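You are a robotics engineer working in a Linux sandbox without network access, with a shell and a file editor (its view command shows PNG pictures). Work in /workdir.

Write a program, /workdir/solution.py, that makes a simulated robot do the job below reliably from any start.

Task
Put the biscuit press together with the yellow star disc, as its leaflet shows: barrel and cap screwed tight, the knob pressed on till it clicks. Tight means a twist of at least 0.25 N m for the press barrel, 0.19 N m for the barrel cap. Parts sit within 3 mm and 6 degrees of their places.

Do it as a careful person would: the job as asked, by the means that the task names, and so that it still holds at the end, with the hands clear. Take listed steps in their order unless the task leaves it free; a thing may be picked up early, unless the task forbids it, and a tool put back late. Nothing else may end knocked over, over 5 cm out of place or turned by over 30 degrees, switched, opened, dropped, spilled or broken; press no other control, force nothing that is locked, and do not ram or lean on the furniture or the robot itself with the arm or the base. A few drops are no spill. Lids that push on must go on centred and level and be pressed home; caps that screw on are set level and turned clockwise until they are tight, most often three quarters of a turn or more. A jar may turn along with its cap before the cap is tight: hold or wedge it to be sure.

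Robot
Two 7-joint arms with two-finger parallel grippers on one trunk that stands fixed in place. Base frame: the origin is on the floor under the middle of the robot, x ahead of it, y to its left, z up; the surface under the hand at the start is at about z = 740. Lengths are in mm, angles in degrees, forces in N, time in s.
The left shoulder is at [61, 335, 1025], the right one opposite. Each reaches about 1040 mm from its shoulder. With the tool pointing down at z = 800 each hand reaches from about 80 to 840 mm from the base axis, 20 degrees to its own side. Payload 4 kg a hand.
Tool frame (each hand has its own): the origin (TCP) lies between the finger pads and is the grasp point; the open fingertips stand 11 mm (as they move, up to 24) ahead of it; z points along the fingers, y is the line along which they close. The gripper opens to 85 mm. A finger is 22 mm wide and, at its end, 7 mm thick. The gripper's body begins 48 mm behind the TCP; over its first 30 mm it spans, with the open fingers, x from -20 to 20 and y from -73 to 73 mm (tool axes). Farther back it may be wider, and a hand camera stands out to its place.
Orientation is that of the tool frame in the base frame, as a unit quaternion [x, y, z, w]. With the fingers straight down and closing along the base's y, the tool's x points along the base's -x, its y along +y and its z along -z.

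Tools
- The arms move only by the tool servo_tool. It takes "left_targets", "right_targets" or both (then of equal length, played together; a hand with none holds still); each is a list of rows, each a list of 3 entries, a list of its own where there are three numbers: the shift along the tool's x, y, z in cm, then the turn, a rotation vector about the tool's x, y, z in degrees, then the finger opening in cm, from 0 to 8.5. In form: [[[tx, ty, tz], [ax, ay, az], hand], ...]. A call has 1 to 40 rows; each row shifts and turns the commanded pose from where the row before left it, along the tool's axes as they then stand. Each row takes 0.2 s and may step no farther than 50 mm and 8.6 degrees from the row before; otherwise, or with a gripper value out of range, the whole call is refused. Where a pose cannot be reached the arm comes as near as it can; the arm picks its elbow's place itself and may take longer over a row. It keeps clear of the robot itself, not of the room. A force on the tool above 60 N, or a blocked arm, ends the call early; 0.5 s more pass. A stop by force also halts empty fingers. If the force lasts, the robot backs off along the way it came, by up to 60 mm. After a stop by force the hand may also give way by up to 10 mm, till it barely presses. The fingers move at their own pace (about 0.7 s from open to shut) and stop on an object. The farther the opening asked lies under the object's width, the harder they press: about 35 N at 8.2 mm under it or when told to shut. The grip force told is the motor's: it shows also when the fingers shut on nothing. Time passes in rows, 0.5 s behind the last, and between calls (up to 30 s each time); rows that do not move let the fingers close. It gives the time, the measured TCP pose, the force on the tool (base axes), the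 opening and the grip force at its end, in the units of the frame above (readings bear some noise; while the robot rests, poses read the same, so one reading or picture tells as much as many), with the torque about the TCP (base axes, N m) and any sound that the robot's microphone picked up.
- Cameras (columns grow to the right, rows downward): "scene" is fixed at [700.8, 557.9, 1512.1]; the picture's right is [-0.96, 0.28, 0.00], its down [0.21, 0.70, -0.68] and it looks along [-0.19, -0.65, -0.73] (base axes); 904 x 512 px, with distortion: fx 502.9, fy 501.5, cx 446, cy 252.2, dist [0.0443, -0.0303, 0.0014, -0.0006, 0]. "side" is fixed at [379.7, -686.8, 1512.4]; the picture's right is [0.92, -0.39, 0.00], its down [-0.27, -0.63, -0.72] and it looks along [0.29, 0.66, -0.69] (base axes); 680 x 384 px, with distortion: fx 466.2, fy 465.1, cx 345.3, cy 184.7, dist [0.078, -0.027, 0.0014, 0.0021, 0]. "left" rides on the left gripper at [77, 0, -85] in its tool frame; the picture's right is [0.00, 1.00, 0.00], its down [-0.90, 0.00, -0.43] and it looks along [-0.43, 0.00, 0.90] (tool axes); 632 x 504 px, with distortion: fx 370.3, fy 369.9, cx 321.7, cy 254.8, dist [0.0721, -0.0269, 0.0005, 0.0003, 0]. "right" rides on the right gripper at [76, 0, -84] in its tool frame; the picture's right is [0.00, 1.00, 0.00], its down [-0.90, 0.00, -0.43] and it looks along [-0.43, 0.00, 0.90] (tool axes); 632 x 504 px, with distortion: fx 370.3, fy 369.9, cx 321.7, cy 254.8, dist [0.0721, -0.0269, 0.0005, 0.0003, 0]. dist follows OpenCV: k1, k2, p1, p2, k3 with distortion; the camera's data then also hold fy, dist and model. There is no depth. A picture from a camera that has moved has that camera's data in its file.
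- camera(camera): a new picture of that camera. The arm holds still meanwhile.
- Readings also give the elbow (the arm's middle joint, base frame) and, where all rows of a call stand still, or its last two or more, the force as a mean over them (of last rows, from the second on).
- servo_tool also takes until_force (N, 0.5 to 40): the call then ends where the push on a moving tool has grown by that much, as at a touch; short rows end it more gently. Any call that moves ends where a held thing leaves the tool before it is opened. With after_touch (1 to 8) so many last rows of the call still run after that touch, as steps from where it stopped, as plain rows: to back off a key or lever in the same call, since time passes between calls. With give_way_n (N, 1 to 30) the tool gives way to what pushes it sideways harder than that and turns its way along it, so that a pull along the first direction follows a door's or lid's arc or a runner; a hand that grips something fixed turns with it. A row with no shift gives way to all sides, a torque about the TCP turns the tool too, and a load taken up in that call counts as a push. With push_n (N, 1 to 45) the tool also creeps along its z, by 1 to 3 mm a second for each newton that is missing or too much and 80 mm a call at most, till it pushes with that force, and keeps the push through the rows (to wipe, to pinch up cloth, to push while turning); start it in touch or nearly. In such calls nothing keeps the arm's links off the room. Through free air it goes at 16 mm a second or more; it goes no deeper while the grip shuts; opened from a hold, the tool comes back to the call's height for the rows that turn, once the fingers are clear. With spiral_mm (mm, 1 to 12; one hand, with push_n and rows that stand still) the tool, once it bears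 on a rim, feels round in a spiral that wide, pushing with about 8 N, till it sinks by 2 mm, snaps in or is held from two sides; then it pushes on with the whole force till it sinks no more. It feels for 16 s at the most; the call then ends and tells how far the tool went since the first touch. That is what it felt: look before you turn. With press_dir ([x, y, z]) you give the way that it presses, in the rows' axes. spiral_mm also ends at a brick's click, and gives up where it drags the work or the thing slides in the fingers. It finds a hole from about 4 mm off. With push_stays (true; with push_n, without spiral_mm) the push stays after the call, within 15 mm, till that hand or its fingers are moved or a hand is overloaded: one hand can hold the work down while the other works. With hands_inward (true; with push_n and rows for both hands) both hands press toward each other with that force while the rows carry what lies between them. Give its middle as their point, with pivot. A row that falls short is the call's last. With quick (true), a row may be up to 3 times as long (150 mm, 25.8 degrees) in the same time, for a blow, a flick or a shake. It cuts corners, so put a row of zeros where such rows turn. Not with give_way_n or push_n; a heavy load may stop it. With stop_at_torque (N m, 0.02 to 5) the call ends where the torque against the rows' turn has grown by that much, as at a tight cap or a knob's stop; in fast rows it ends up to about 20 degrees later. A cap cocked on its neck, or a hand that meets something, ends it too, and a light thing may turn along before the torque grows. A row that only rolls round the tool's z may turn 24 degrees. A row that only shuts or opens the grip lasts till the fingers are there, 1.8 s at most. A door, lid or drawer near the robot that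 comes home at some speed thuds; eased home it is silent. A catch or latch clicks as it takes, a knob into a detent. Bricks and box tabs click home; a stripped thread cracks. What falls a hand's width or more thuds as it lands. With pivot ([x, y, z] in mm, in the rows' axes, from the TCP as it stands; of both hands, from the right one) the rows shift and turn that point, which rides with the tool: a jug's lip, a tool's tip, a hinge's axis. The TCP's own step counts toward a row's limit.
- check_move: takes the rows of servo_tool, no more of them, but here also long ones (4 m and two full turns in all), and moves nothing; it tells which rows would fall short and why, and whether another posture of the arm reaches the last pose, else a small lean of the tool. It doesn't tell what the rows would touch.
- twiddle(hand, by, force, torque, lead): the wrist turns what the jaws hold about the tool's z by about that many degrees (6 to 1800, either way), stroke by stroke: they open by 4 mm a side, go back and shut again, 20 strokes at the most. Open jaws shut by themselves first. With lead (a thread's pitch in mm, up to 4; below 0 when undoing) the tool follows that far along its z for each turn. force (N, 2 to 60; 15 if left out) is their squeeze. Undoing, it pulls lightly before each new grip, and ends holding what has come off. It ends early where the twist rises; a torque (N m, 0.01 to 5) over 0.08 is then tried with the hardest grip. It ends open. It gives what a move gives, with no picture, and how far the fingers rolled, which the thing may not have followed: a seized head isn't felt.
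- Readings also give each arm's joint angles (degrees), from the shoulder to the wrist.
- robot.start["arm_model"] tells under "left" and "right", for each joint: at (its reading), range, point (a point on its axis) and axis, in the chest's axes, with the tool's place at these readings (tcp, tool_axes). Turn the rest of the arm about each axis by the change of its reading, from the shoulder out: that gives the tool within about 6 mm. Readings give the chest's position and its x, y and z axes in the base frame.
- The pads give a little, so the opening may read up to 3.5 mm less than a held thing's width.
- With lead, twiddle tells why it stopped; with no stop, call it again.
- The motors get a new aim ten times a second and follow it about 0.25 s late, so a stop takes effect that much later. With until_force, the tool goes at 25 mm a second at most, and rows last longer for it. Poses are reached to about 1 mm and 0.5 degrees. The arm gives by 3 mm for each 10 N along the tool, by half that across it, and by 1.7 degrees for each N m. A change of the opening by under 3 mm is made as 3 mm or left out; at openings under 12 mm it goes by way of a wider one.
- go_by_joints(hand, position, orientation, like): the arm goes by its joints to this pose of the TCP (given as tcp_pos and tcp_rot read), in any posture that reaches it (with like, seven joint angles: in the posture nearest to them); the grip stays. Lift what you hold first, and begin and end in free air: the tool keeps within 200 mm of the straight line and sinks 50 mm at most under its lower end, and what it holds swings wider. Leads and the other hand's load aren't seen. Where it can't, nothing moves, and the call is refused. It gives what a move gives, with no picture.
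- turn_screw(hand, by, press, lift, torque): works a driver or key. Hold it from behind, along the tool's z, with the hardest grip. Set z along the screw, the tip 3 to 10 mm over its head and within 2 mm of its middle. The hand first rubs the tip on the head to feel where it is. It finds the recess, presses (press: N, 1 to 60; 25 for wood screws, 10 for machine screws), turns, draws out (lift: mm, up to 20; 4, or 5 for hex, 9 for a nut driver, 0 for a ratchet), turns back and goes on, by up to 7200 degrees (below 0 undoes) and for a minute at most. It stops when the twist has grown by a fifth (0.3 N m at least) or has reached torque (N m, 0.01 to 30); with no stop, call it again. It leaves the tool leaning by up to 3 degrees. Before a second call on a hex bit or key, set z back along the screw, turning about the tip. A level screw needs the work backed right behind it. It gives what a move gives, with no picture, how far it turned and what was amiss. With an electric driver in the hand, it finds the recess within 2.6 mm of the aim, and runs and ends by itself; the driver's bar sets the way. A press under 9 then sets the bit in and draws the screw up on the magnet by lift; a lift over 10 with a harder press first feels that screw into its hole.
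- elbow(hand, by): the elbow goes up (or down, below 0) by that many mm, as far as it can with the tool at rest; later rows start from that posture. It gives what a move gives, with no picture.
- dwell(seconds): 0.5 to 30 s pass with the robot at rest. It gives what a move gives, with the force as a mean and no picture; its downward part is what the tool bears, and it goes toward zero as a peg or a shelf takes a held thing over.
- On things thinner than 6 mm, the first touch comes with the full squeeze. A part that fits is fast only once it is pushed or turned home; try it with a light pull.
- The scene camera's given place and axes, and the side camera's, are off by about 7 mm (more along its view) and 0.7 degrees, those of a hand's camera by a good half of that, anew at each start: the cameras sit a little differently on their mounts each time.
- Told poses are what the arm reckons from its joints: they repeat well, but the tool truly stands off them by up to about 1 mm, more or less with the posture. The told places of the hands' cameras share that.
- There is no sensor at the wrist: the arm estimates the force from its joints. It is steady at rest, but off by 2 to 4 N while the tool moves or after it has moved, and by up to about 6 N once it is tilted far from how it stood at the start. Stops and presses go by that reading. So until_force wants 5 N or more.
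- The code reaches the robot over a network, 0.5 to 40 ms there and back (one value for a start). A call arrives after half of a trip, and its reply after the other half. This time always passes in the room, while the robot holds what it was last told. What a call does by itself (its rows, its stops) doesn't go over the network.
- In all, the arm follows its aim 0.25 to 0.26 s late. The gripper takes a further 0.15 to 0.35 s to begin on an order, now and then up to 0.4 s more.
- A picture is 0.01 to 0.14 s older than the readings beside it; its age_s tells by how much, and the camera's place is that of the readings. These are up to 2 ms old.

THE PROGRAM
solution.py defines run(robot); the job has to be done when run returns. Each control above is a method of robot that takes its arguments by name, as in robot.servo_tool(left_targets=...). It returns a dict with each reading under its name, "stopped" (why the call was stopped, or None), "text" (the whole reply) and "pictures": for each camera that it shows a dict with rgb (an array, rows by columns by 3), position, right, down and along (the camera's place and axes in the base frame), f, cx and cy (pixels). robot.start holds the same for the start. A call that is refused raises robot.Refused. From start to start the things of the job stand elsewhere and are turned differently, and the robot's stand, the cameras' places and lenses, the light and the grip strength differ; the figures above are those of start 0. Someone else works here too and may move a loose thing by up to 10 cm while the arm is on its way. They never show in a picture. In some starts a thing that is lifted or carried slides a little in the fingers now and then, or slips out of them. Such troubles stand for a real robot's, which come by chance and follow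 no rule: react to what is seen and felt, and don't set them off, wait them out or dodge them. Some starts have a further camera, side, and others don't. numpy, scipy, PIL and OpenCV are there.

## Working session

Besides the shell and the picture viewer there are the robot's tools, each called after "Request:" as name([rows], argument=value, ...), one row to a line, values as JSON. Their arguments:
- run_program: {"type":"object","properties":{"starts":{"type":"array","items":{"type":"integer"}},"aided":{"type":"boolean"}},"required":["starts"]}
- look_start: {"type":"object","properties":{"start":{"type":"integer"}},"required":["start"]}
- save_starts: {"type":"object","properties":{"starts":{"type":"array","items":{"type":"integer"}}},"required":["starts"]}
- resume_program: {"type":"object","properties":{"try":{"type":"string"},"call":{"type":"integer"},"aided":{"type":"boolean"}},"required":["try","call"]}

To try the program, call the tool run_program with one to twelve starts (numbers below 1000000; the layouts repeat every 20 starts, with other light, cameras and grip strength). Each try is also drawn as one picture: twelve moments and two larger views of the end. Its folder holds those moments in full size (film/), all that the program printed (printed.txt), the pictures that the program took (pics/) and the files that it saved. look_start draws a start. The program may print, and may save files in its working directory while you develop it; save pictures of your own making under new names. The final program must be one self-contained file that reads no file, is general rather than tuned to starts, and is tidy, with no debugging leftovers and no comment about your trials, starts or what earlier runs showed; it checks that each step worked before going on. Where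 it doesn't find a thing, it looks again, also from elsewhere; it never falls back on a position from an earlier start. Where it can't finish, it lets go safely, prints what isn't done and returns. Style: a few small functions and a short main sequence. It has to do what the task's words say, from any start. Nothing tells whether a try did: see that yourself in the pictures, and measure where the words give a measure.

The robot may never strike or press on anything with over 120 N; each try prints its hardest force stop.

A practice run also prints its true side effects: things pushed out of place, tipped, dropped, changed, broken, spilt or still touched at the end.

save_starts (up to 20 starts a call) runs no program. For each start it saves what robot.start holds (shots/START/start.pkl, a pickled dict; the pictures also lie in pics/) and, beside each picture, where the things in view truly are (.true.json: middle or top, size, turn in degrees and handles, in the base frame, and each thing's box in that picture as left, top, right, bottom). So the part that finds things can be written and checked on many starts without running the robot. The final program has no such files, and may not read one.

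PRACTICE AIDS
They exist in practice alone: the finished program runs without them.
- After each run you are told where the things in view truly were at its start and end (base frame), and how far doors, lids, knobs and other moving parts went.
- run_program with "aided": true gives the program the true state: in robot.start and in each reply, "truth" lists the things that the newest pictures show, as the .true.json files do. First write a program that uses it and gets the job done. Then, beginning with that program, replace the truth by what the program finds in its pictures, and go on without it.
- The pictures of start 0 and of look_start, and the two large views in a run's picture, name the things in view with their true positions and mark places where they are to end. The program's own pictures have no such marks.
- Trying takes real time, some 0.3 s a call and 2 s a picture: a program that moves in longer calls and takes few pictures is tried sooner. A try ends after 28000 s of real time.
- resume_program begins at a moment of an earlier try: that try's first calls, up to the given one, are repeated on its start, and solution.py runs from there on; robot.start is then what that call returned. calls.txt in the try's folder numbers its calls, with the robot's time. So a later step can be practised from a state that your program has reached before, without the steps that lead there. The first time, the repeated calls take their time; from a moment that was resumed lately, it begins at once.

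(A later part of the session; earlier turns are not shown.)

```bash
cd /workdir && cat src/10_geometry.py src/20_vision.py
```

```text
"""Puts the biscuit press together: foot, yellow disc, barrel, plunger, cap, knob.

Lengths are in mm and angles in degrees. Poses are given in the base frame, lowered so
that the table is at z = 0. A part's pose is the middle of its underside, z along its axis.
"""
import copy
import functools
import itertools
import re
from collections import namedtuple

import cv2
import numpy as np
from scipy.spatial.transform import Rotation

X, Y, UP = np.eye(3)
DOWN = np.diag([-1.0, 1.0, -1.0])


class Trouble(Exception):
    """A move or a step did not come out as meant."""


# ---------------------------------------------------------------- geometry

def unit(v):
    return v / (np.linalg.norm(v) + 1e-12)


def flat(v):
    return np.asarray(v) * [1, 1, 0]


def spin(rotvec):
    return cv2.Rodrigues(np.radians(np.asarray(rotvec, float)))[0]


def rotvec_of(R):
    return Rotation.from_matrix(R).as_rotvec(degrees=True)


def angle(a, b):
    return np.degrees(np.arctan2(np.linalg.norm(np.cross(a, b)), a @ b))


def swing(a, b):
    """The rotation vector of the shortest turn from direction a to direction b."""
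    return unit(np.cross(a, b)) * angle(a, b)


def bearing(v):
    return np.degrees(np.arctan2(v[1], v[0]))


class Pose:
    def __init__(self, p, R=np.eye(3)):
        self.p, self.R, self.axis = np.array(p, float), R, R[:, 2]

    def __matmul__(self, other):
        if isinstance(other, Pose):
            return Pose(self @ other.p, self.R @ other.R)
        return self.p + np.asarray(other) @ self.R.T

    def inv(self):
        return Pose(-self.R.T @ self.p, self.R.T)

    def shifted(self, v):
        return Pose(self.p + v, self.R)

    def turned(self, rotvec, about):
        turn = spin(rotvec)
        return Pose(about + turn @ (self.p - about), turn @ self.R)


# ---------------------------------------------------------------- the parts

# hue: None for white or clear; pieces: convex bodies of revolution, as (height, radius) rings;
# grip: height at which it is held; over: how far the fingertips pass that point;
# seat: height of its underside in the finished press; rests: (tilt, height) of the ways it can lie.
TEAL, YELLOW, ORANGE = (160, 200), (47, 66), (12, 26)
Part = namedtuple('Part', 'name hue pieces width grip over seat rests')
FOOT = Part('foot', TEAL, (((0, 28.75), (24.4, 28.75)),), 57.6, 12, 8, 0, ((0, 0),))
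DISC = Part('yellow disc', YELLOW, (((0, 23.55), (4.4, 23.55)),), 46.3, 3.2, 2, 12, ((0, 19), (0, 0)))
BARREL = Part('barrel', None, (((0, 22.4), (1.2, 23.4), (113.8, 23.4), (115, 22.4)),),
              46.5, 102, 10, 17, ((90, 23.4), (0, 0)))
PLUNGER = Part('plunger', None, (((0, 19.7), (9.7, 19.7)), ((10, 5), (136, 5)), ((136, 3.8), (147, 3.8))),
               10, 131, 8, 17, ((0, 0), (96.5, 20.5)))
CAP = Part('cap', TEAL, (((0, 28.4), (12.6, 28.4), (14, 27)), ((14, 10), (20, 10))),
           56.8, 7, 5, 122, ((0, 0), (180, 20), (90, 28.4)))
KNOB = Part('knob', ORANGE, (((0, 12), (14, 12)), ((12, 13), (14, 17), (17, 18), (24, 18), (28.5, 14))),
            35.6, 21, 10, 154, ((0, 0), (180, 28.5), (71, 11.3), (90, 18)))
PARTS = (FOOT, DISC, BARREL, PLUNGER, CAP, KNOB)
END_FOR_END = Pose(UP * 115, spin(X * 180))


def height_of(part):
    return part.pieces[-1][-1][0]


def radius_of(part):
    return max(r for piece in part.pieces for _, r in piece)


def middle_of(part, pose):
    return pose @ (UP * height_of(part) / 2)


def rings(piece, count=64):
    a = np.arange(count) * 2 * np.pi / count
    return np.concatenate([np.c_[r * np.cos(a), r * np.sin(a), np.full(count, z)] for z, r in piece])


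@functools.cache
def body_of(part):
    """Points all over the part, about a centimetre apart."""
    levels = []
    for heights, radii in (np.transpose(piece) for piece in part.pieces):
        for z in np.linspace(heights[0], heights[-1], int(np.ptp(heights) / 12) + 2):
            levels.append((z, np.interp(z, heights, radii)))
    return rings(levels + [(height_of(part), radius_of(part) / 8)], 16)


def fingertip(opening):
    """How far the fingertips stand ahead of the TCP."""
    return np.interp(opening, [10, 36, 47, 58, 85], [24.2, 22.9, 21.5, 19.4, 11])


def hand_boxes(opening):
    """The hand as boxes (low corner, high corner) in the tool frame; the four finger boxes come first."""
    y, z = opening / 2, fingertip(opening)
    finger = [((-11, y, z - 14), (11, y + 8, z)), ((-14, y, z - 48), (14, y + 17, z - 14))]
    mirrored = [((a[0], -b[1], a[2]), (b[0], -a[1], b[2])) for a, b in finger]
    knuckle = max(y + 31, 58)
    return np.array(finger + mirrored + [
        ((-20, y, -95), (20, knuckle, z - 42)), ((-20, -knuckle, -95), (20, -y, z - 42)),
        ((-20, -50, -100), (20, 50, -48)), ((-54, -20, -120), (0, 20, -82)),
        ((-40, -40, -310), (40, 40, -100)), ((35, -48, -170), (80, 48, -135)),
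        ((70, -15, -115), (102, 15, -83))], float)


def corners(boxes):
    pick = np.array(list(itertools.product((False, True), repeat=3)))
    return np.where(pick, boxes[..., 1:, :], boxes[..., :1, :]).reshape(-1, 3)


def gap(boxes, tool, points):
    """The least distance between boxes that ride on the tool and points in the room."""
    local = (points[np.hypot(*(points - tool.p).T[:2]) < 260] - tool.p) @ tool.R
    out = np.maximum(boxes[:, :1] - local, local - boxes[:, 1:]).clip(0)
    return np.sqrt((out ** 2).sum(2).min(initial=1e4))


def overreach(boxes, tool):
    """How far the hand stands into the back of the table, where the leaflets lean."""
    x, _, z = (tool @ corners(boxes)).T
    return np.max((x - 0.3 * z - 745)[z < 290], initial=0)


def hand_turn(yaw, lean=0):
    """The tool's orientation: fingers down, leaned about the closing line, then turned about the vertical."""
    return spin(UP * yaw) @ spin(Y * lean) @ DOWN


# ---------------------------------------------------------------- seeing

def sample(image, uv):
    uv = np.atleast_3d(uv.astype(np.float32).T).T
    if not uv.size:
        return np.zeros(uv.shape[:2] + image.shape[2:], image.dtype)
    return cv2.remap(image, uv[..., 0], uv[..., 1], cv2.INTER_LINEAR, borderMode=cv2.BORDER_REPLICATE)


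def camera_pose(picture, table):
    axes = np.array([picture['right'], picture['down'], picture['along']]).T
    return Pose(np.array(picture['position']) - UP * table, Rotation.from_matrix(axes).as_matrix())


class View:
    """One picture of a hand camera, with the camera's and the tool's pose."""

    def __init__(self, picture, arm):
        rgb = picture['rgb'].astype(np.float32)
        pixels = rgb[:300:4, ::4].reshape(-1, 3) + 1
        self.rgb = rgb / np.median(pixels / pixels.mean(1, keepdims=True), axis=0).astype(np.float32)
        self.told = camera_pose(picture, arm.table)
        self.camera, self.tool = self.told @ arm.camera_error, self.told @ arm.mount.inv()
        self.K = np.array([[picture['f'], 0, picture['cx']],
                           [0, picture.get('fy', picture['f']), picture['cy']], [0, 0, 1]])
        self.dist = np.array(picture.get('dist', np.zeros(5)), float)
        self.doubt, self.maps = arm.camera_doubt, {}
        self.clear = np.zeros(rgb.shape[:2], np.uint8)
        self.clear[4:-22, 4:-4] = 1
        for box in hand_boxes(arm.opening)[:6]:
            self.hide(self.tool @ corners(np.maximum(box, [-99, -99, -40])))

    def project(self, points):
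        q = (points - self.camera.p) @ self.camera.R
        x, y = np.moveaxis(q[..., :2] / np.maximum(q[..., 2:], 1), -1, 0).clip(-1.3, 1.3)
        k1, k2, p1, p2, k3 = self.dist
        r = x * x + y * y
        grow = 1 + r * (k1 + r * (k2 + r * k3))
        xy = np.stack([x * grow + 2 * p1 * x * y + p2 * (r + 2 * x * x),
                       y * grow + 2 * p2 * x * y + p1 * (r + 2 * y * y)], -1)
        return xy * self.K.diagonal()[:2] + self.K[:2, 2]

    def on_level(self, uv, z):
        """Where the ray through a pixel meets the height z."""
        ray = self.camera.R @ np.append(cv2.undistortPoints(uv.reshape(1, 1, 2), self.K, self.dist), 1)
        return self.camera.p + ray * (z - self.camera.p[2]) / ray[2]

    def hide(self, points):
        """Marks the picture as blocked by the convex body with these corners."""
        hull = cv2.convexHull(self.project(points).round().astype(np.int32))
        cv2.fillConvexPoly(self.clear, hull, 0)

    def behind(self, things):
        """This view, blocked by the given (part, pose) pairs."""
        view = copy.copy(self)
        view.clear = self.clear.copy()
        for part, pose in things:
            for piece in part.pieces:
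                view.hide(pose @ rings([(z, r + 1.5) for z, r in piece], 24))
        return view

    def shows(self, uv):
        return sample(self.clear, uv).reshape(uv.shape[:-1]) > 0

    def likeness(self, hue):
        """How much each pixel looks like a part of this hue, or like a pale one."""
        if hue not in self.maps:
            rgb = cv2.GaussianBlur(self.rgb, (0, 0), 0.7)
            low, high = rgb.min(2), rgb.max(2)
            if hue is None:
                self.maps[hue] = np.log(low + 20)
            else:
                hues = cv2.cvtColor(rgb, cv2.COLOR_RGB2HSV)[..., 0]
                strength = np.minimum((high - low) / (high + 25), 0.5)
                self.maps[hue] = strength * np.exp(-0.5 * ((hues - hues.clip(*hue)) / 6) ** 2)
        return self.maps[hue]

    def from_above(self, image, z):
        """An image of this view, laid onto the grid of table spots at height z."""
        uv = self.project(SPOTS + UP * z)
        return sample(image, uv), self.shows(uv)


CELL = 4
SPOTS = np.stack(np.meshgrid(np.arange(240, 880, CELL), np.arange(-560, 480, CELL), [0], indexing='ij'), -1)[:, :, 0]
Sight = namedtuple('Sight', 'pose score share')


def outline(view, part, pose, spacing=2.5):
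    """Points of the part's silhouette (part frame) and their outward normals in the picture."""
    hulls = []
    for piece in part.pieces:
        points = rings(piece)
        uv = view.project(pose @ points).astype(np.float32)
        order = cv2.convexHull(uv, returnPoints=False)[:, 0]
        step = np.roll(uv[order], -1, 0) - uv[order]
        length = np.linalg.norm(step, axis=1) + 1e-6
        hulls.append((points[order], uv[order], step, length, step[:, ::-1] * [1, -1] / length[:, None]))
    found = []
    for points, uv, step, length, normal in hulls:
        ends = np.cumsum(length)
        along = np.arange(0, ends[-1], spacing)
        i = np.searchsorted(ends, along)
        part_way = (1 - (ends[i] - along) / length[i])[:, None]
        at = uv[i] + step[i] * part_way
        free = np.ones(len(at), bool)
        for _, other, _, _, out in hulls:
            if other is not uv:
                free &= (at @ out.T - (other * out).sum(1)).max(1) > 2
        on_part = points[i] + (np.roll(points, -1, 0) - points)[i] * part_way
        found.append(np.c_[on_part, normal[i]][free])
    found = np.concatenate(found)
    return found[:, :3], found[:, 3:]


def edges(view, part, pose, reach):
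    """Outline points and normals, the edge found by each, and whether it is seen and whether it is sharp."""
    points, normal = outline(view, part, pose)
    uv = view.project(pose @ points)
    steps = np.arange(-reach - 2.5, reach + 2.6, 0.5)
    lines = uv[:, None] + normal[:, None] * steps[:, None]
    level = sample(view.likeness(part.hue), lines)
    fall = level[:, 2:-8] - level[:, 8:-2]
    crest = (fall >= cv2.dilate(fall, np.ones((1, 5)))) & (fall > np.maximum(0.05, 0.25 * fall.max(1, keepdims=True)))
    crest[:, [0, -1]] = False
    best = np.argmax(crest * np.arange(fall.shape[1]), axis=1)
    each = np.arange(len(best))
    across = sample(view.rgb, lines)[each[:, None], best[:, None] + np.arange(11)]
    across = across - across[:, -2:].mean(1, keepdims=True)
    inner = across[:, :2].mean(1)
    inside = np.einsum('ijk,ik->ij', across, inner) / ((inner ** 2).sum(1, keepdims=True) + 1e-3)
    offset = steps[best + 5] + ((inside.clip(-0.2, 1.2).sum(1) - 5.5) / 2).clip(-1, 1)
    seen = view.shows(uv - normal * 2)
    return points, normal, uv + normal * offset[:, None], seen, seen & crest.any(1)


def misfit(view, pose, points, normal, edge):
    return ((view.project(pose @ points) - edge) * normal).sum(1)


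def solve(residuals, x, scale, rounds=3):
    """Robust least squares. x counts in standard deviations and is drawn to zero."""
    for _ in range(rounds):
        r = residuals(x)
        J = np.stack([(residuals(x + step) - r) / 0.01 for step in 0.01 * np.eye(len(x))], 1)
        weighted = J.T / (1 + (r / scale) ** 2)
        x = x - np.linalg.solve(weighted @ J + np.eye(len(x)), weighted @ r + x)
    return x


def fit(view, part, guess, slack, axes=np.eye(3), reach=5):
    """Fits the part's silhouette. slack: how far it may shift and turn along and about the given axes."""
    slack, x = np.array(slack, float), np.zeros(6)
    pivot = guess @ (UP * part.grip)

    def placed(x):
        return guess.turned(axes @ (x * slack)[3:], pivot).shifted(axes @ (x * slack)[:3])

    for reach in [r for r in (18, 9, 5, 3, 2) if r <= reach]:
        points, normal, edge, seen, sharp = edges(view, part, placed(x), reach)
        if sharp.sum() < 8:
            return Sight(guess, 0, seen.mean())
        found = points[sharp], normal[sharp], edge[sharp]
        x = solve(lambda x: misfit(view, placed(x), *found), x, reach / 3)
    good = np.abs(misfit(view, placed(x), *found)) < 1
    plausible = np.exp(-0.3 * max(np.abs(x).max() - 2.5, 0) ** 2)
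    return Sight(placed(x), plausible * good.sum() / seen.sum(), seen.mean())


def slide(view, part, guess, radius):
    """Shifts the guess over the table, within radius, to where its outline best meets edges."""
    if ('slope', part.hue) not in view.maps:
        smooth = cv2.GaussianBlur(view.likeness(part.hue), (0, 0), 1.3)
        view.maps['slope', part.hue] = cv2.merge(np.gradient(smooth)[::-1])
    middle = middle_of(part, guess)
    scale = view.K[0, 0] / np.linalg.norm(middle - view.camera.p)
    points, normal = outline(view, part, guess, 5 * scale)
    steps = np.linspace(-radius * scale, radius * scale, 2 * int(min(radius * scale / 2, 20)) + 3)
    shifts = np.stack(np.meshgrid(steps, steps), -1).reshape(-1, 2)
    uv = view.project(guess @ points) + shifts[:, None]
    slope = sample(view.maps['slope', part.hue], uv) * view.shows(uv)[..., None]
    outward = -np.einsum('ijk,jk->ij', slope, normal)
    along = np.abs(np.einsum('ijk,jk->ij', slope, normal[:, ::-1] * [1, -1]))
    strength = np.tanh((outward - along).clip(0) / 0.03).sum(1) / max(len(points), 1)
    best = np.argmax(strength)
    return strength[best], guess.shifted(view.on_level(view.project(middle) + shifts[best], middle[2]) - middle)


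def has_colour(view, part, pose):
    """Whether the inside of the outline suits the part: its hue or none, and open only in the foot."""
    points, normal = outline(view, part, pose)
    within = view.project(pose @ points) - 2.5 * normal
    within = within[view.shows(within)]
    if len(within) < 10:
        return False
    if part.hue is None:
        rgb = sample(view.rgb, within)[0]
        return np.percentile(np.ptp(rgb, axis=1) / (rgb.max(1) + 25), 60) < 0.2
    if np.median(sample(view.likeness(part.hue), within)) < 0.22:
        return False
    if part not in (FOOT, CAP):
        return True
    inner, rim = (view.project(pose @ rings([ring])) for ring in ((13, 15), (part.pieces[0][1][0], 26.5)))
    teal = view.likeness(TEAL) * (view.rgb.max(2) + 25)
    inner, rim = (sample(teal, uv)[0][view.shows(uv)] for uv in (inner, rim))
    return min(len(inner), len(rim)) > 20 and (np.mean(inner < 0.5 * np.percentile(rim, 60)) > 0.2) == (part is FOOT)


def in_view(view, part, pose):
    """The share of the part that the picture would show."""
    return view.shows(view.project(pose @ body_of(part))).mean()


def refit(view, part, guess, radius=12):
    """The part resting as in guess, but up to radius away from it."""
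    if in_view(view, part, guess) < 0.3:
        return Sight(guess, 0, 0)
    lying = abs(guess.axis[2]) < 0.7
    slack, near = [10, 10, view.doubt + 0.8, 0, 0, 8 * lying], slide(view, part, guess, radius)[1]
    sight = fit(view, part, near, slack)
    for pose, reach in ((near, 9), (near, 18), (guess, 9)):
        if sight.score < 0.85:
            sight = max(sight, fit(view, part, pose, slack, reach=reach), key=lambda s: s.score)
    way = middle_of(part, sight.pose) - view.camera.p if view.doubt else UP
    level = sight.pose.shifted(way * (guess.p[2] - sight.pose.p[2]) / way[2])
    return Sight(level, sight.score * has_colour(view, part, sight.pose), sight.share)


def blobs(view, part, count):
    """Spots on the table that stand out in the part's colour, the strongest first."""
    level, shown = view.from_above(view.likeness(part.hue), 15)
    weight = shown.astype(np.float32)
    near, wide = (cv2.GaussianBlur(level * weight, (0, 0), s / CELL) / (cv2.GaussianBlur(weight, (0, 0), s / CELL) + 1e-3)
                  for s in (13, 34))
    rise = (near - wide) * weight
    peak = (rise >= cv2.dilate(rise, np.ones((13, 13)))) & (rise > 0.03)
    return SPOTS[peak][np.argsort(-rise[peak])][:count]


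def search(view, part):
    """All places where this picture seems to show the part at rest, the likeliest first."""
    guesses = []
    for spot, (tilt, z) in itertools.product(blobs(view, part, 6 if part.hue else 14), part.rests):
        lying = 45 < tilt < 135
        back = height_of(part) / 2 if part is not PLUNGER else 5
        tries = []
        for yaw in range(0, 180 if part is BARREL else 360, 12) if lying else [0]:
            R = spin(UP * yaw) @ spin(Y * tilt)
            tries.append(slide(view, part, Pose(spot + UP * z - flat(R[:, 2]) * back, R), 15 + 0.4 * back * lying))
        guesses.append(max(tries, key=lambda t: t[0]))
    guesses.sort(key=lambda t: -t[0])
    sights = [refit(view, part, pose, 8) for strength, pose in guesses[:2 + 2 * len(part.rests)] if strength > 0.2]
    return sorted((s for s in sights if s.share > 0.6), key=lambda s: -s.score)


def camera_error_from(sightings):
    """The offset of a camera from its told place that makes all (view, pose) sightings of the foot agree."""
    found = []
    for view, pose in sightings:
        points, normal, edge, _, sharp = edges(view, FOOT, fit(view, FOOT, pose, [10, 10, 10, 0, 0, 0], reach=18).pose, 2)
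        found.append((copy.copy(view), points[sharp], normal[sharp], edge[sharp]))
    middle = np.median([flat(pose.p) for _, pose in sightings], axis=0)

    def unpack(x):
        return Pose(x[:3] * [4, 4, 7], spin(x[3:6] * 0.4)), Pose(middle + [10 * x[6], 10 * x[7], 0])

    def residuals(x):
        error, foot = unpack(x)
        for view, *_ in found:
            view.camera = view.told @ error
        return np.concatenate([misfit(view, foot, *rest) / 4 for view, *rest in found])

    x = solve(residuals, solve(residuals, np.zeros(8), 10), 0.2)
    return *unpack(x), 4 * np.percentile(np.abs(residuals(x)), 85)
```

```bash
cd /workdir && cat src/30_arm.py src/40_table.py
```

```text
# ---------------------------------------------------------------- one arm

class Arm:
    WRIST, NEAREST, FARTHEST = 309.5, 335, 724

    def __init__(self, robot, side):
        self.robot, self.side, self.reply = robot, side, robot.start
        self.sign = 1 if side == 'left' else -1
        self.table, self.asked = 740.0, 85.0
        self.shoulder = np.array([61, 335 * self.sign, 1025 - self.table])
        self.mount = self.pose.inv() @ camera_pose(robot.start['pictures'][side], self.table)
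        self.camera_error, self.camera_doubt = Pose([0, 0, 0]), 7
        self.part = self.hold = None
        self.clicked = False

    def read(self, name):
        return np.array(self.reply[f'{self.side}_{name}'], float)

    @property
    def pose(self):
        return Pose(self.read('tcp_pos') - UP * self.table, Rotation.from_quat(self.read('tcp_rot')).as_matrix())

    @property
    def opening(self):
        return float(self.read('gripper_width'))

    def grips(self, width):
        return width - 4 < self.opening < width + 3

    def boxes(self, opening=None):
        """The hand, with what it holds."""
        boxes = hand_boxes(self.asked if opening is None else opening)
        if not self.part:
            return boxes
        held = (self.hold @ body_of(self.part)).reshape(-1, 16, 3)
        return np.concatenate([hand_boxes(self.part.width), np.stack([held.min(1), held.max(1)], 1)])

    def look(self):
        return View(self.robot.camera(camera=self.side)['pictures'][self.side], self)

    def stretch(self, tool):
        return tool.p - self.WRIST * tool.axis - self.shoulder

    def roll(self, tool):
        """The wrist's roll: 0 with the camera toward the shoulder, growing the way that the wrist has room."""
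        upright = spin(swing(tool.axis, -UP)) @ tool.R
        return (self.sign * (bearing(-upright[:, 0]) - bearing(tool.p - self.shoulder)) + 35) % 360 - 35

    def bend(self, tool):
        """The angle between forearm and tool, with the elbow up."""
        out = self.stretch(tool)
        length = np.linalg.norm(out)
        droop = np.degrees(np.arccos(np.clip((314 ** 2 + length ** 2 - 420 ** 2) / (628 * length), -1, 1)))
        return angle(spin(unit(np.cross(UP, out)) * droop) @ out, tool.axis)

    def reaches(self, tool):
        return self.NEAREST < np.linalg.norm(self.stretch(tool)) < self.FARTHEST and 20 < self.roll(tool) < 300

    def effort(self, tool):
        """A rough price for taking this pose: travel, lean and joints near their ends count."""
        stretch, roll, bend = np.linalg.norm(self.stretch(tool)), self.roll(tool), self.bend(tool)
        return (np.linalg.norm(tool.p - self.pose.p) / 100 + abs(roll - self.roll(self.pose)) / 80 + abs(roll - 150) / 40
                + angle(tool.axis, -UP) / 3 + max(stretch - 670, 400 - stretch, 0) / 10 + max(40 - bend, bend - 95, 0) / 2)

    def drawn_in(self, tool):
        """The pose, pulled level toward the shoulder as far as the arm's length demands."""
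        out = self.stretch(tool)
        over = np.linalg.norm(flat(out)) - np.sqrt((self.FARTHEST + 3) ** 2 - out[2] ** 2)
        return tool.shifted(-unit(flat(out)) * max(over, 0))

    def between(self, start, goal, step, turn):
        """Poses from after start up to goal, turning the way round that the wrist can follow."""
        ends = []
        for tool in (start, goal):
            yaw = bearing(tool.p - self.shoulder) + self.sign * self.roll(tool)
            ends.append(np.r_[tool.p, yaw, rotvec_of(spin(-UP * yaw) @ tool.R @ DOWN)])
        change = ends[1] - ends[0]
        count = int(max(np.linalg.norm(change[:3]) / step, np.linalg.norm(change[3:]) / turn)) + 1
        way = [ends[0] + change * i / count for i in range(1, count)]
        return [self.drawn_in(Pose(x[:3], spin(UP * x[3]) @ spin(x[4:]) @ DOWN)) for x in way] + [goal]

    def rows(self, goals, step=38, turn=7.5, longest=(48, 8.4)):
        rows, last = [], self.pose
        for goal in goals:
            for pose in self.between(last, goal, step, turn):
                change, last = last.inv() @ pose, pose
                shift, rotvec = change.p, rotvec_of(change.R)
                count = int(max(np.linalg.norm(shift) / longest[0], np.linalg.norm(rotvec) / longest[1])) + 1
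                for i in range(count):
                    rows.append([list(spin(rotvec * i / count).T @ shift / count / 10), list(rotvec / count), self.asked / 10])
            rows.append([[0, 0, 0], [0, 0, 0], self.asked / 10])
        return rows

    def can(self, goals):
        rows = self.rows(goals, 140, 28, (999, 99))[:40]
        return 'every row is in reach' in self.robot.check_move(**{self.side + '_targets': rows})['text']

    def send(self, rows, **stops):
        """Plays the rows; tells whether they were stopped."""
        for i in range(0, len(rows), 40):
            self.reply = self.robot.servo_tool(**{self.side + '_targets': rows[i:i + 40]}, **stops)
            self.clicked |= bool(re.search('heard.*(snap|click)', self.reply['text']))
            if self.part and not self.grips(self.part.width):
                raise Trouble(f'the {self.part.name} slipped out of the fingers')
            if self.reply['stopped']:
                return True
        return False

    def miss(self, goal):
        """How far the tool stands from the goal; a degree counts as 1.5 mm."""
        error = goal.inv() @ self.pose
        return max(np.linalg.norm(error.p), 1.5 * np.linalg.norm(rotvec_of(error.R)))

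    def move(self, *goals, within=3, step=38, **stops):
        """Goes through the goals, and for the last one again if it is missed by that many mm."""
        for _ in range(2):
            if self.send(self.rows(goals, step), **stops):
                raise Trouble(f'the {self.side} arm was stopped: {self.reply["stopped"]}')
            goals = goals[-1:]
            if not within < self.miss(goals[0]) < 25:
                break
        if self.miss(goals[0]) > 8:
            raise Trouble(f'the {self.side} arm fell short')

    def trim(self, goal, within=0.55):
        """The joints move in small jerks: inches on till the tool, or the underside of what it holds, is in place."""
        point = self.hold.p if self.part else np.zeros(3)
        for _ in range(8):
            off = goal @ point - self.pose @ point
            if np.linalg.norm(off * [1, 1, 0.6]) < within:
                break
            self.send(self.rows([self.pose.shifted(off / 2)]))

    def unwind(self, joint):
        """Rolls the wrist back to an earlier reading of its last joint."""
        by = self.sign * (joint - self.read('joint angles')[6])
        count = int(abs(by) / 20) + 1
        self.send([[[0, 0, 0], [0, 0, by / count], self.asked / 10]] * count)

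    def rise(self, by):
        self.send(self.rows([self.drawn_in(self.pose.shifted(UP * by))], step=20))

    def touch(self, depth, force=6):
        """Lowers the tool till it meets something; tells whether it did."""
        return self.send(self.rows([self.pose.shifted(-UP * depth)], step=max(1.5, depth / 38)), until_force=force)

    def lower(self, expected, depth):
        """Lowers the tool till it bears, twice if it stops over the expected height; tells whether it got there."""
        end = self.pose.p[2] - depth
        self.touch(depth)
        if self.pose.p[2] > expected:
            self.touch(self.pose.p[2] - end)
        return self.pose.p[2] <= expected

    def torque(self):
        """The twist about the vertical that the tool bears at rest."""
        self.reply = self.robot.dwell(seconds=0.5)
        return self.read('ft_torque')[2]

    def fingers(self, opening):
        self.asked = float(np.clip(opening, 0, 85))
        self.send([[[0, 0, 0], [0, 0, 0], self.asked / 10]])
        self.send([[[0, 0, 0], [0, 0, 0], self.asked / 10]])

    def let_go(self, opening):
        self.part = self.hold = None
        self.fingers(opening)

    def parking(self):
        return Pose([330, 410 * self.sign, 270], hand_turn(120 * self.sign))


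# ---------------------------------------------------------------- the table: what is where, and the ways over it

LOOKOUTS = ((630, -240), (630, 130), (480, -60), (740, -60), (540, -400), (480, 240), (740, -330), (740, 260), (340, 0))
SURE = 0.68


def price(arm, tool, boxes, points):
    """The arm's effort for this pose, and more for coming near the points or the leaflets."""
    if not arm.reaches(tool) or (tool @ corners(boxes[:11]))[:, 2].min() < 0.5:
        return np.inf
    return arm.effort(tool) + 200 / (gap(boxes, tool, points) + 1) + overreach(boxes, tool) / 3


class Table:
    def __init__(self, robot):
        self.arms = [Arm(robot, 'left'), Arm(robot, 'right')]
        self.places, self.hints, self.fitted = {}, [], []
        self.clutter = np.zeros((0, 3))
        self.together = False

    def other(self, arm):
        return self.arms[arm is self.arms[0]]

    def missing(self):
        elsewhere = [*self.places, *self.fitted, *(arm.part for arm in self.arms)]
        return [part for part in PARTS if part not in elsewhere]

    def lose(self, part, near):
        self.places.pop(part, None)
        self.hints.append(flat(near))

    def seat(self, part):
        return self.places[FOOT].shifted(UP * part.seat)

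    def things(self, but=()):
        """(part, pose) of all parts on the table, the fitted ones included."""
        things = list(self.places.items()) + [(part, self.seat(part)) for part in self.fitted if FOOT in self.places]
        return [thing for thing in things if thing[0] not in but]

    def model(self, part, whole=False):
        """What to look for. With the barrel on, the foot is no longer open; from afar it shows along with the cap."""
        if part is not FOOT or BARREL not in self.fitted:
            return part
        cap = tuple((z + CAP.seat + 2.5, r) for z, r in CAP.pieces[0])
        return FOOT._replace(name='press', pieces=FOOT.pieces + (cap,) * (whole and CAP in self.fitted))

    def obstacles(self, but=()):
        return np.concatenate([self.clutter] + [pose @ body_of(part) for part, pose in self.things(but)])

    def unblocked(self, view, arm, part, pose):
        """The view without what stands between the camera and this part."""
        def distance(thing):
            return np.linalg.norm(middle_of(*thing) - view.camera.p)

        others = self.things([part] + [inner for inner in self.fitted[:3] if part is FOOT])
        held = [(arm.part, view.tool @ arm.hold)] if arm.part else []
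        return view.behind(held + [thing for thing in others if distance(thing) < distance((part, pose))])

    def look(self, arm):
        """Takes a picture, brings the places of the parts in it up to date and drops those that are gone."""
        view = arm.look()
        for part, pose in list(self.places.items()):
            model, part_view = self.model(part), self.unblocked(view, arm, part, pose)
            if in_view(part_view, model, pose) < 0.7 or np.linalg.norm(pose.p - view.camera.p) > 450:
                continue
            sight = refit(part_view, model, pose, 15 + view.doubt)
            if sight.score < SURE:
                sights = [s for s in search(view, self.model(part, True)) if np.linalg.norm(s.pose.p - pose.p) < 190]
                sight = sights[0] if sights and sights[0].score > 0.85 else sight
            if sight.score > 0.6:
                self.places[part] = sight.pose
            elif sight.score < 0.3:
                self.lose(part, pose.p)
        return view

    def see(self, arm, view, part, least=0.6):
        """The exact pose of a part that should be in this view."""
        if self.missing():
            raise Trouble(f'the {self.missing()[0].name} is no longer where it was')
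        pose = self.places[part]
        sight = refit(self.unblocked(view, arm, part, pose), self.model(part), pose, 8 + 2 * view.doubt)
        if sight.score < least or sight.share < 0.3:
            self.lose(part, pose.p)
            raise Trouble(f'the {part.name} is not seen where it was')
        self.places[part] = sight.pose
        return sight.pose

    def find(self, arm, part, least=0.6):
        return self.see(arm, self.look(arm), part, least)

    def route(self, arm, goal, opening=None):
        """Up, over and down to the goal, no higher than the things on the way demand."""
        start, other, boxes = arm.pose, self.other(arm), arm.boxes(opening)
        hand = [np.linspace(corners(box)[:4], corners(box)[4:], 6).reshape(-1, 3) for box in other.boxes()]
        points = np.concatenate([self.obstacles(), other.pose @ np.concatenate(hand)])
        floor = max([190 if part in (FOOT, PLUNGER, BARREL) else 60 for part in self.missing()], default=0)
        allowed = max(overreach(boxes, start), overreach(boxes, goal)) + 5
        for z in range(50, 400, 25):
            ends = [arm.drawn_in(tool.shifted(UP * max(z - tool.p[2], 0))) for tool in (start, goal)]
            if all(gap(boxes, tool, points) > 22 and (tool @ corners(boxes))[:, 2].min() > floor + 25
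                   and overreach(boxes, tool) < allowed for tool in ends[:1] + arm.between(*ends, 25, 12)):
                break
        return [tool for tool, end in zip(ends, (start, goal)) if tool.p[2] > end.p[2] + 1] + [goal]

    def park(self, arm):
        if arm.miss(arm.parking()) > 30:
            arm.move(*self.route(arm, arm.parking()), within=8)

    def make_way(self, arm):
        if not self.together:
            self.park(self.other(arm))

    def go(self, arm, goal, opening=None):
        self.make_way(arm)
        way = self.route(arm, goal, max(arm.asked, opening or 0))
        if opening is not None:
            arm.asked = opening
        arm.move(*way, within=6)

    def choose(self, options, what):
        """The cheapest of the (price, arm, poses, ...) options whose poses the arm can really go through."""
        for cost, arm, poses, *rest in sorted(options, key=lambda option: option[0])[:16]:
            if cost < np.inf:
                self.make_way(arm)
                if arm.can(self.route(arm, poses[0]) + list(poses[1:])):
                    return arm, poses, *rest
        raise Trouble(f'there is no way to {what}')

    def look_over(self, spot, earlier):
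        """Looks at a spot from high up, from another side than the earlier views."""
        options = []
        for arm, yaw, lean in itertools.product(self.arms, range(0, 360, 20), (0, 15, -15, 30, -30)):
            R = hand_turn(yaw, lean)
            camera = np.r_[spot[:2], 0] - R @ unit(np.array([-0.28, 0, 1])) * 400
            tool = Pose(camera - R @ arm.mount.p, R)
            if arm.reaches(tool) and tool.p[2] > 240 and not overreach(arm.boxes(), tool):
                same = sum(max(150 - np.linalg.norm(camera - view.camera.p), 0) for view in earlier)
                options.append((arm.effort(tool) + same / 5 + 40 * bool(arm.part), arm, [tool]))
        arm, (tool,) = self.choose(options, 'look over the table')
        self.go(arm, tool, None if arm.part else 85)
        view = self.look(arm)
        return view.behind([(arm.part, view.tool @ arm.hold)] if arm.part else [])

    def survey(self, views=()):
        """Looks for the missing parts till each shows at the same place in two pictures."""
        views, guesses = list(views), {part: [] for part in PARTS}
        spots = itertools.cycle(LOOKOUTS)
        for turn in range(12):
            unsure = [self.weigh(part, guesses[part], views) for part in self.missing()]
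            if not self.missing():
                self.hints.clear()
                return self.note_clutter(views)
            unsure = [spot for spot in unsure if spot is not None and turn >= 2 and turn % 3]
            spot = self.hints.pop() if self.hints else unsure[0] if unsure else next(spots)
            views.append(self.look_over(np.clip(spot[:2], (330, -450), (760, 350)), views))
        raise Trouble(f'the {self.missing()[0].name} is nowhere to be seen')

    def weigh(self, part, guesses, views):
        """Tests all guesses for a part in all views. Places the part, or gives the spot worth another look."""
        model = self.model(part, whole=True)
        for view in views:
            if ('searched', part) not in view.maps:
                view.maps['searched', part] = True
                guesses += [(s.pose, {}) for s in search(view, model) if s.score > 0.55 and not any(
                    np.linalg.norm(flat(middle_of(part, s.pose) - middle_of(*thing))) < 25 for thing in self.things())]
        for (pose, sights), view in itertools.product(guesses, views):
            if view not in sights:
                sights[view] = refit(view, model, pose, 12 + 2 * view.doubt)
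        support = [sum(s.share * (s.score - 0.45 - np.linalg.norm(s.pose.p - pose.p) / 120 - 0.1 * (pose.axis[2] < -0.7))
                       for s in sights.values() if s.share > 0.6) for pose, sights in guesses]
        if max(support, default=0) <= 0:
            return None
        pose, sights = guesses[np.argmax(support)]
        good = [s for s in sights.values() if s.share > 0.6 and s.score > SURE]
        if len(good) > 1:
            self.places[part] = max(good, key=lambda s: s.score * s.share).pose
            return None
        return middle_of(part, pose)

    def note_clutter(self, views):
        """Keeps the spots where something coloured lies that is no part of the press."""
        if len(self.clutter) or not views:
            return
        votes = np.zeros(SPOTS.shape[:2])
        for view in views:
            chroma, shown = view.from_above(np.ptp(view.rgb, axis=2) / (view.rgb.max(2) + 25), 15)
            votes += np.where(chroma > 0.17, 1, -0.9) * shown
        spots = SPOTS[::2, ::2][cv2.morphologyEx(np.uint8(votes > 0), cv2.MORPH_OPEN, np.ones((3, 3)))[::2, ::2] > 0]
        for part, pose in self.things():
            body = pose @ body_of(part)
            spots = spots[np.linalg.norm(spots[:, None] - flat(body), axis=2).min(1) > (4 if part is DISC else 22)]
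        self.clutter = spots + UP * 22 * (spots[:, :1] < 760)
```

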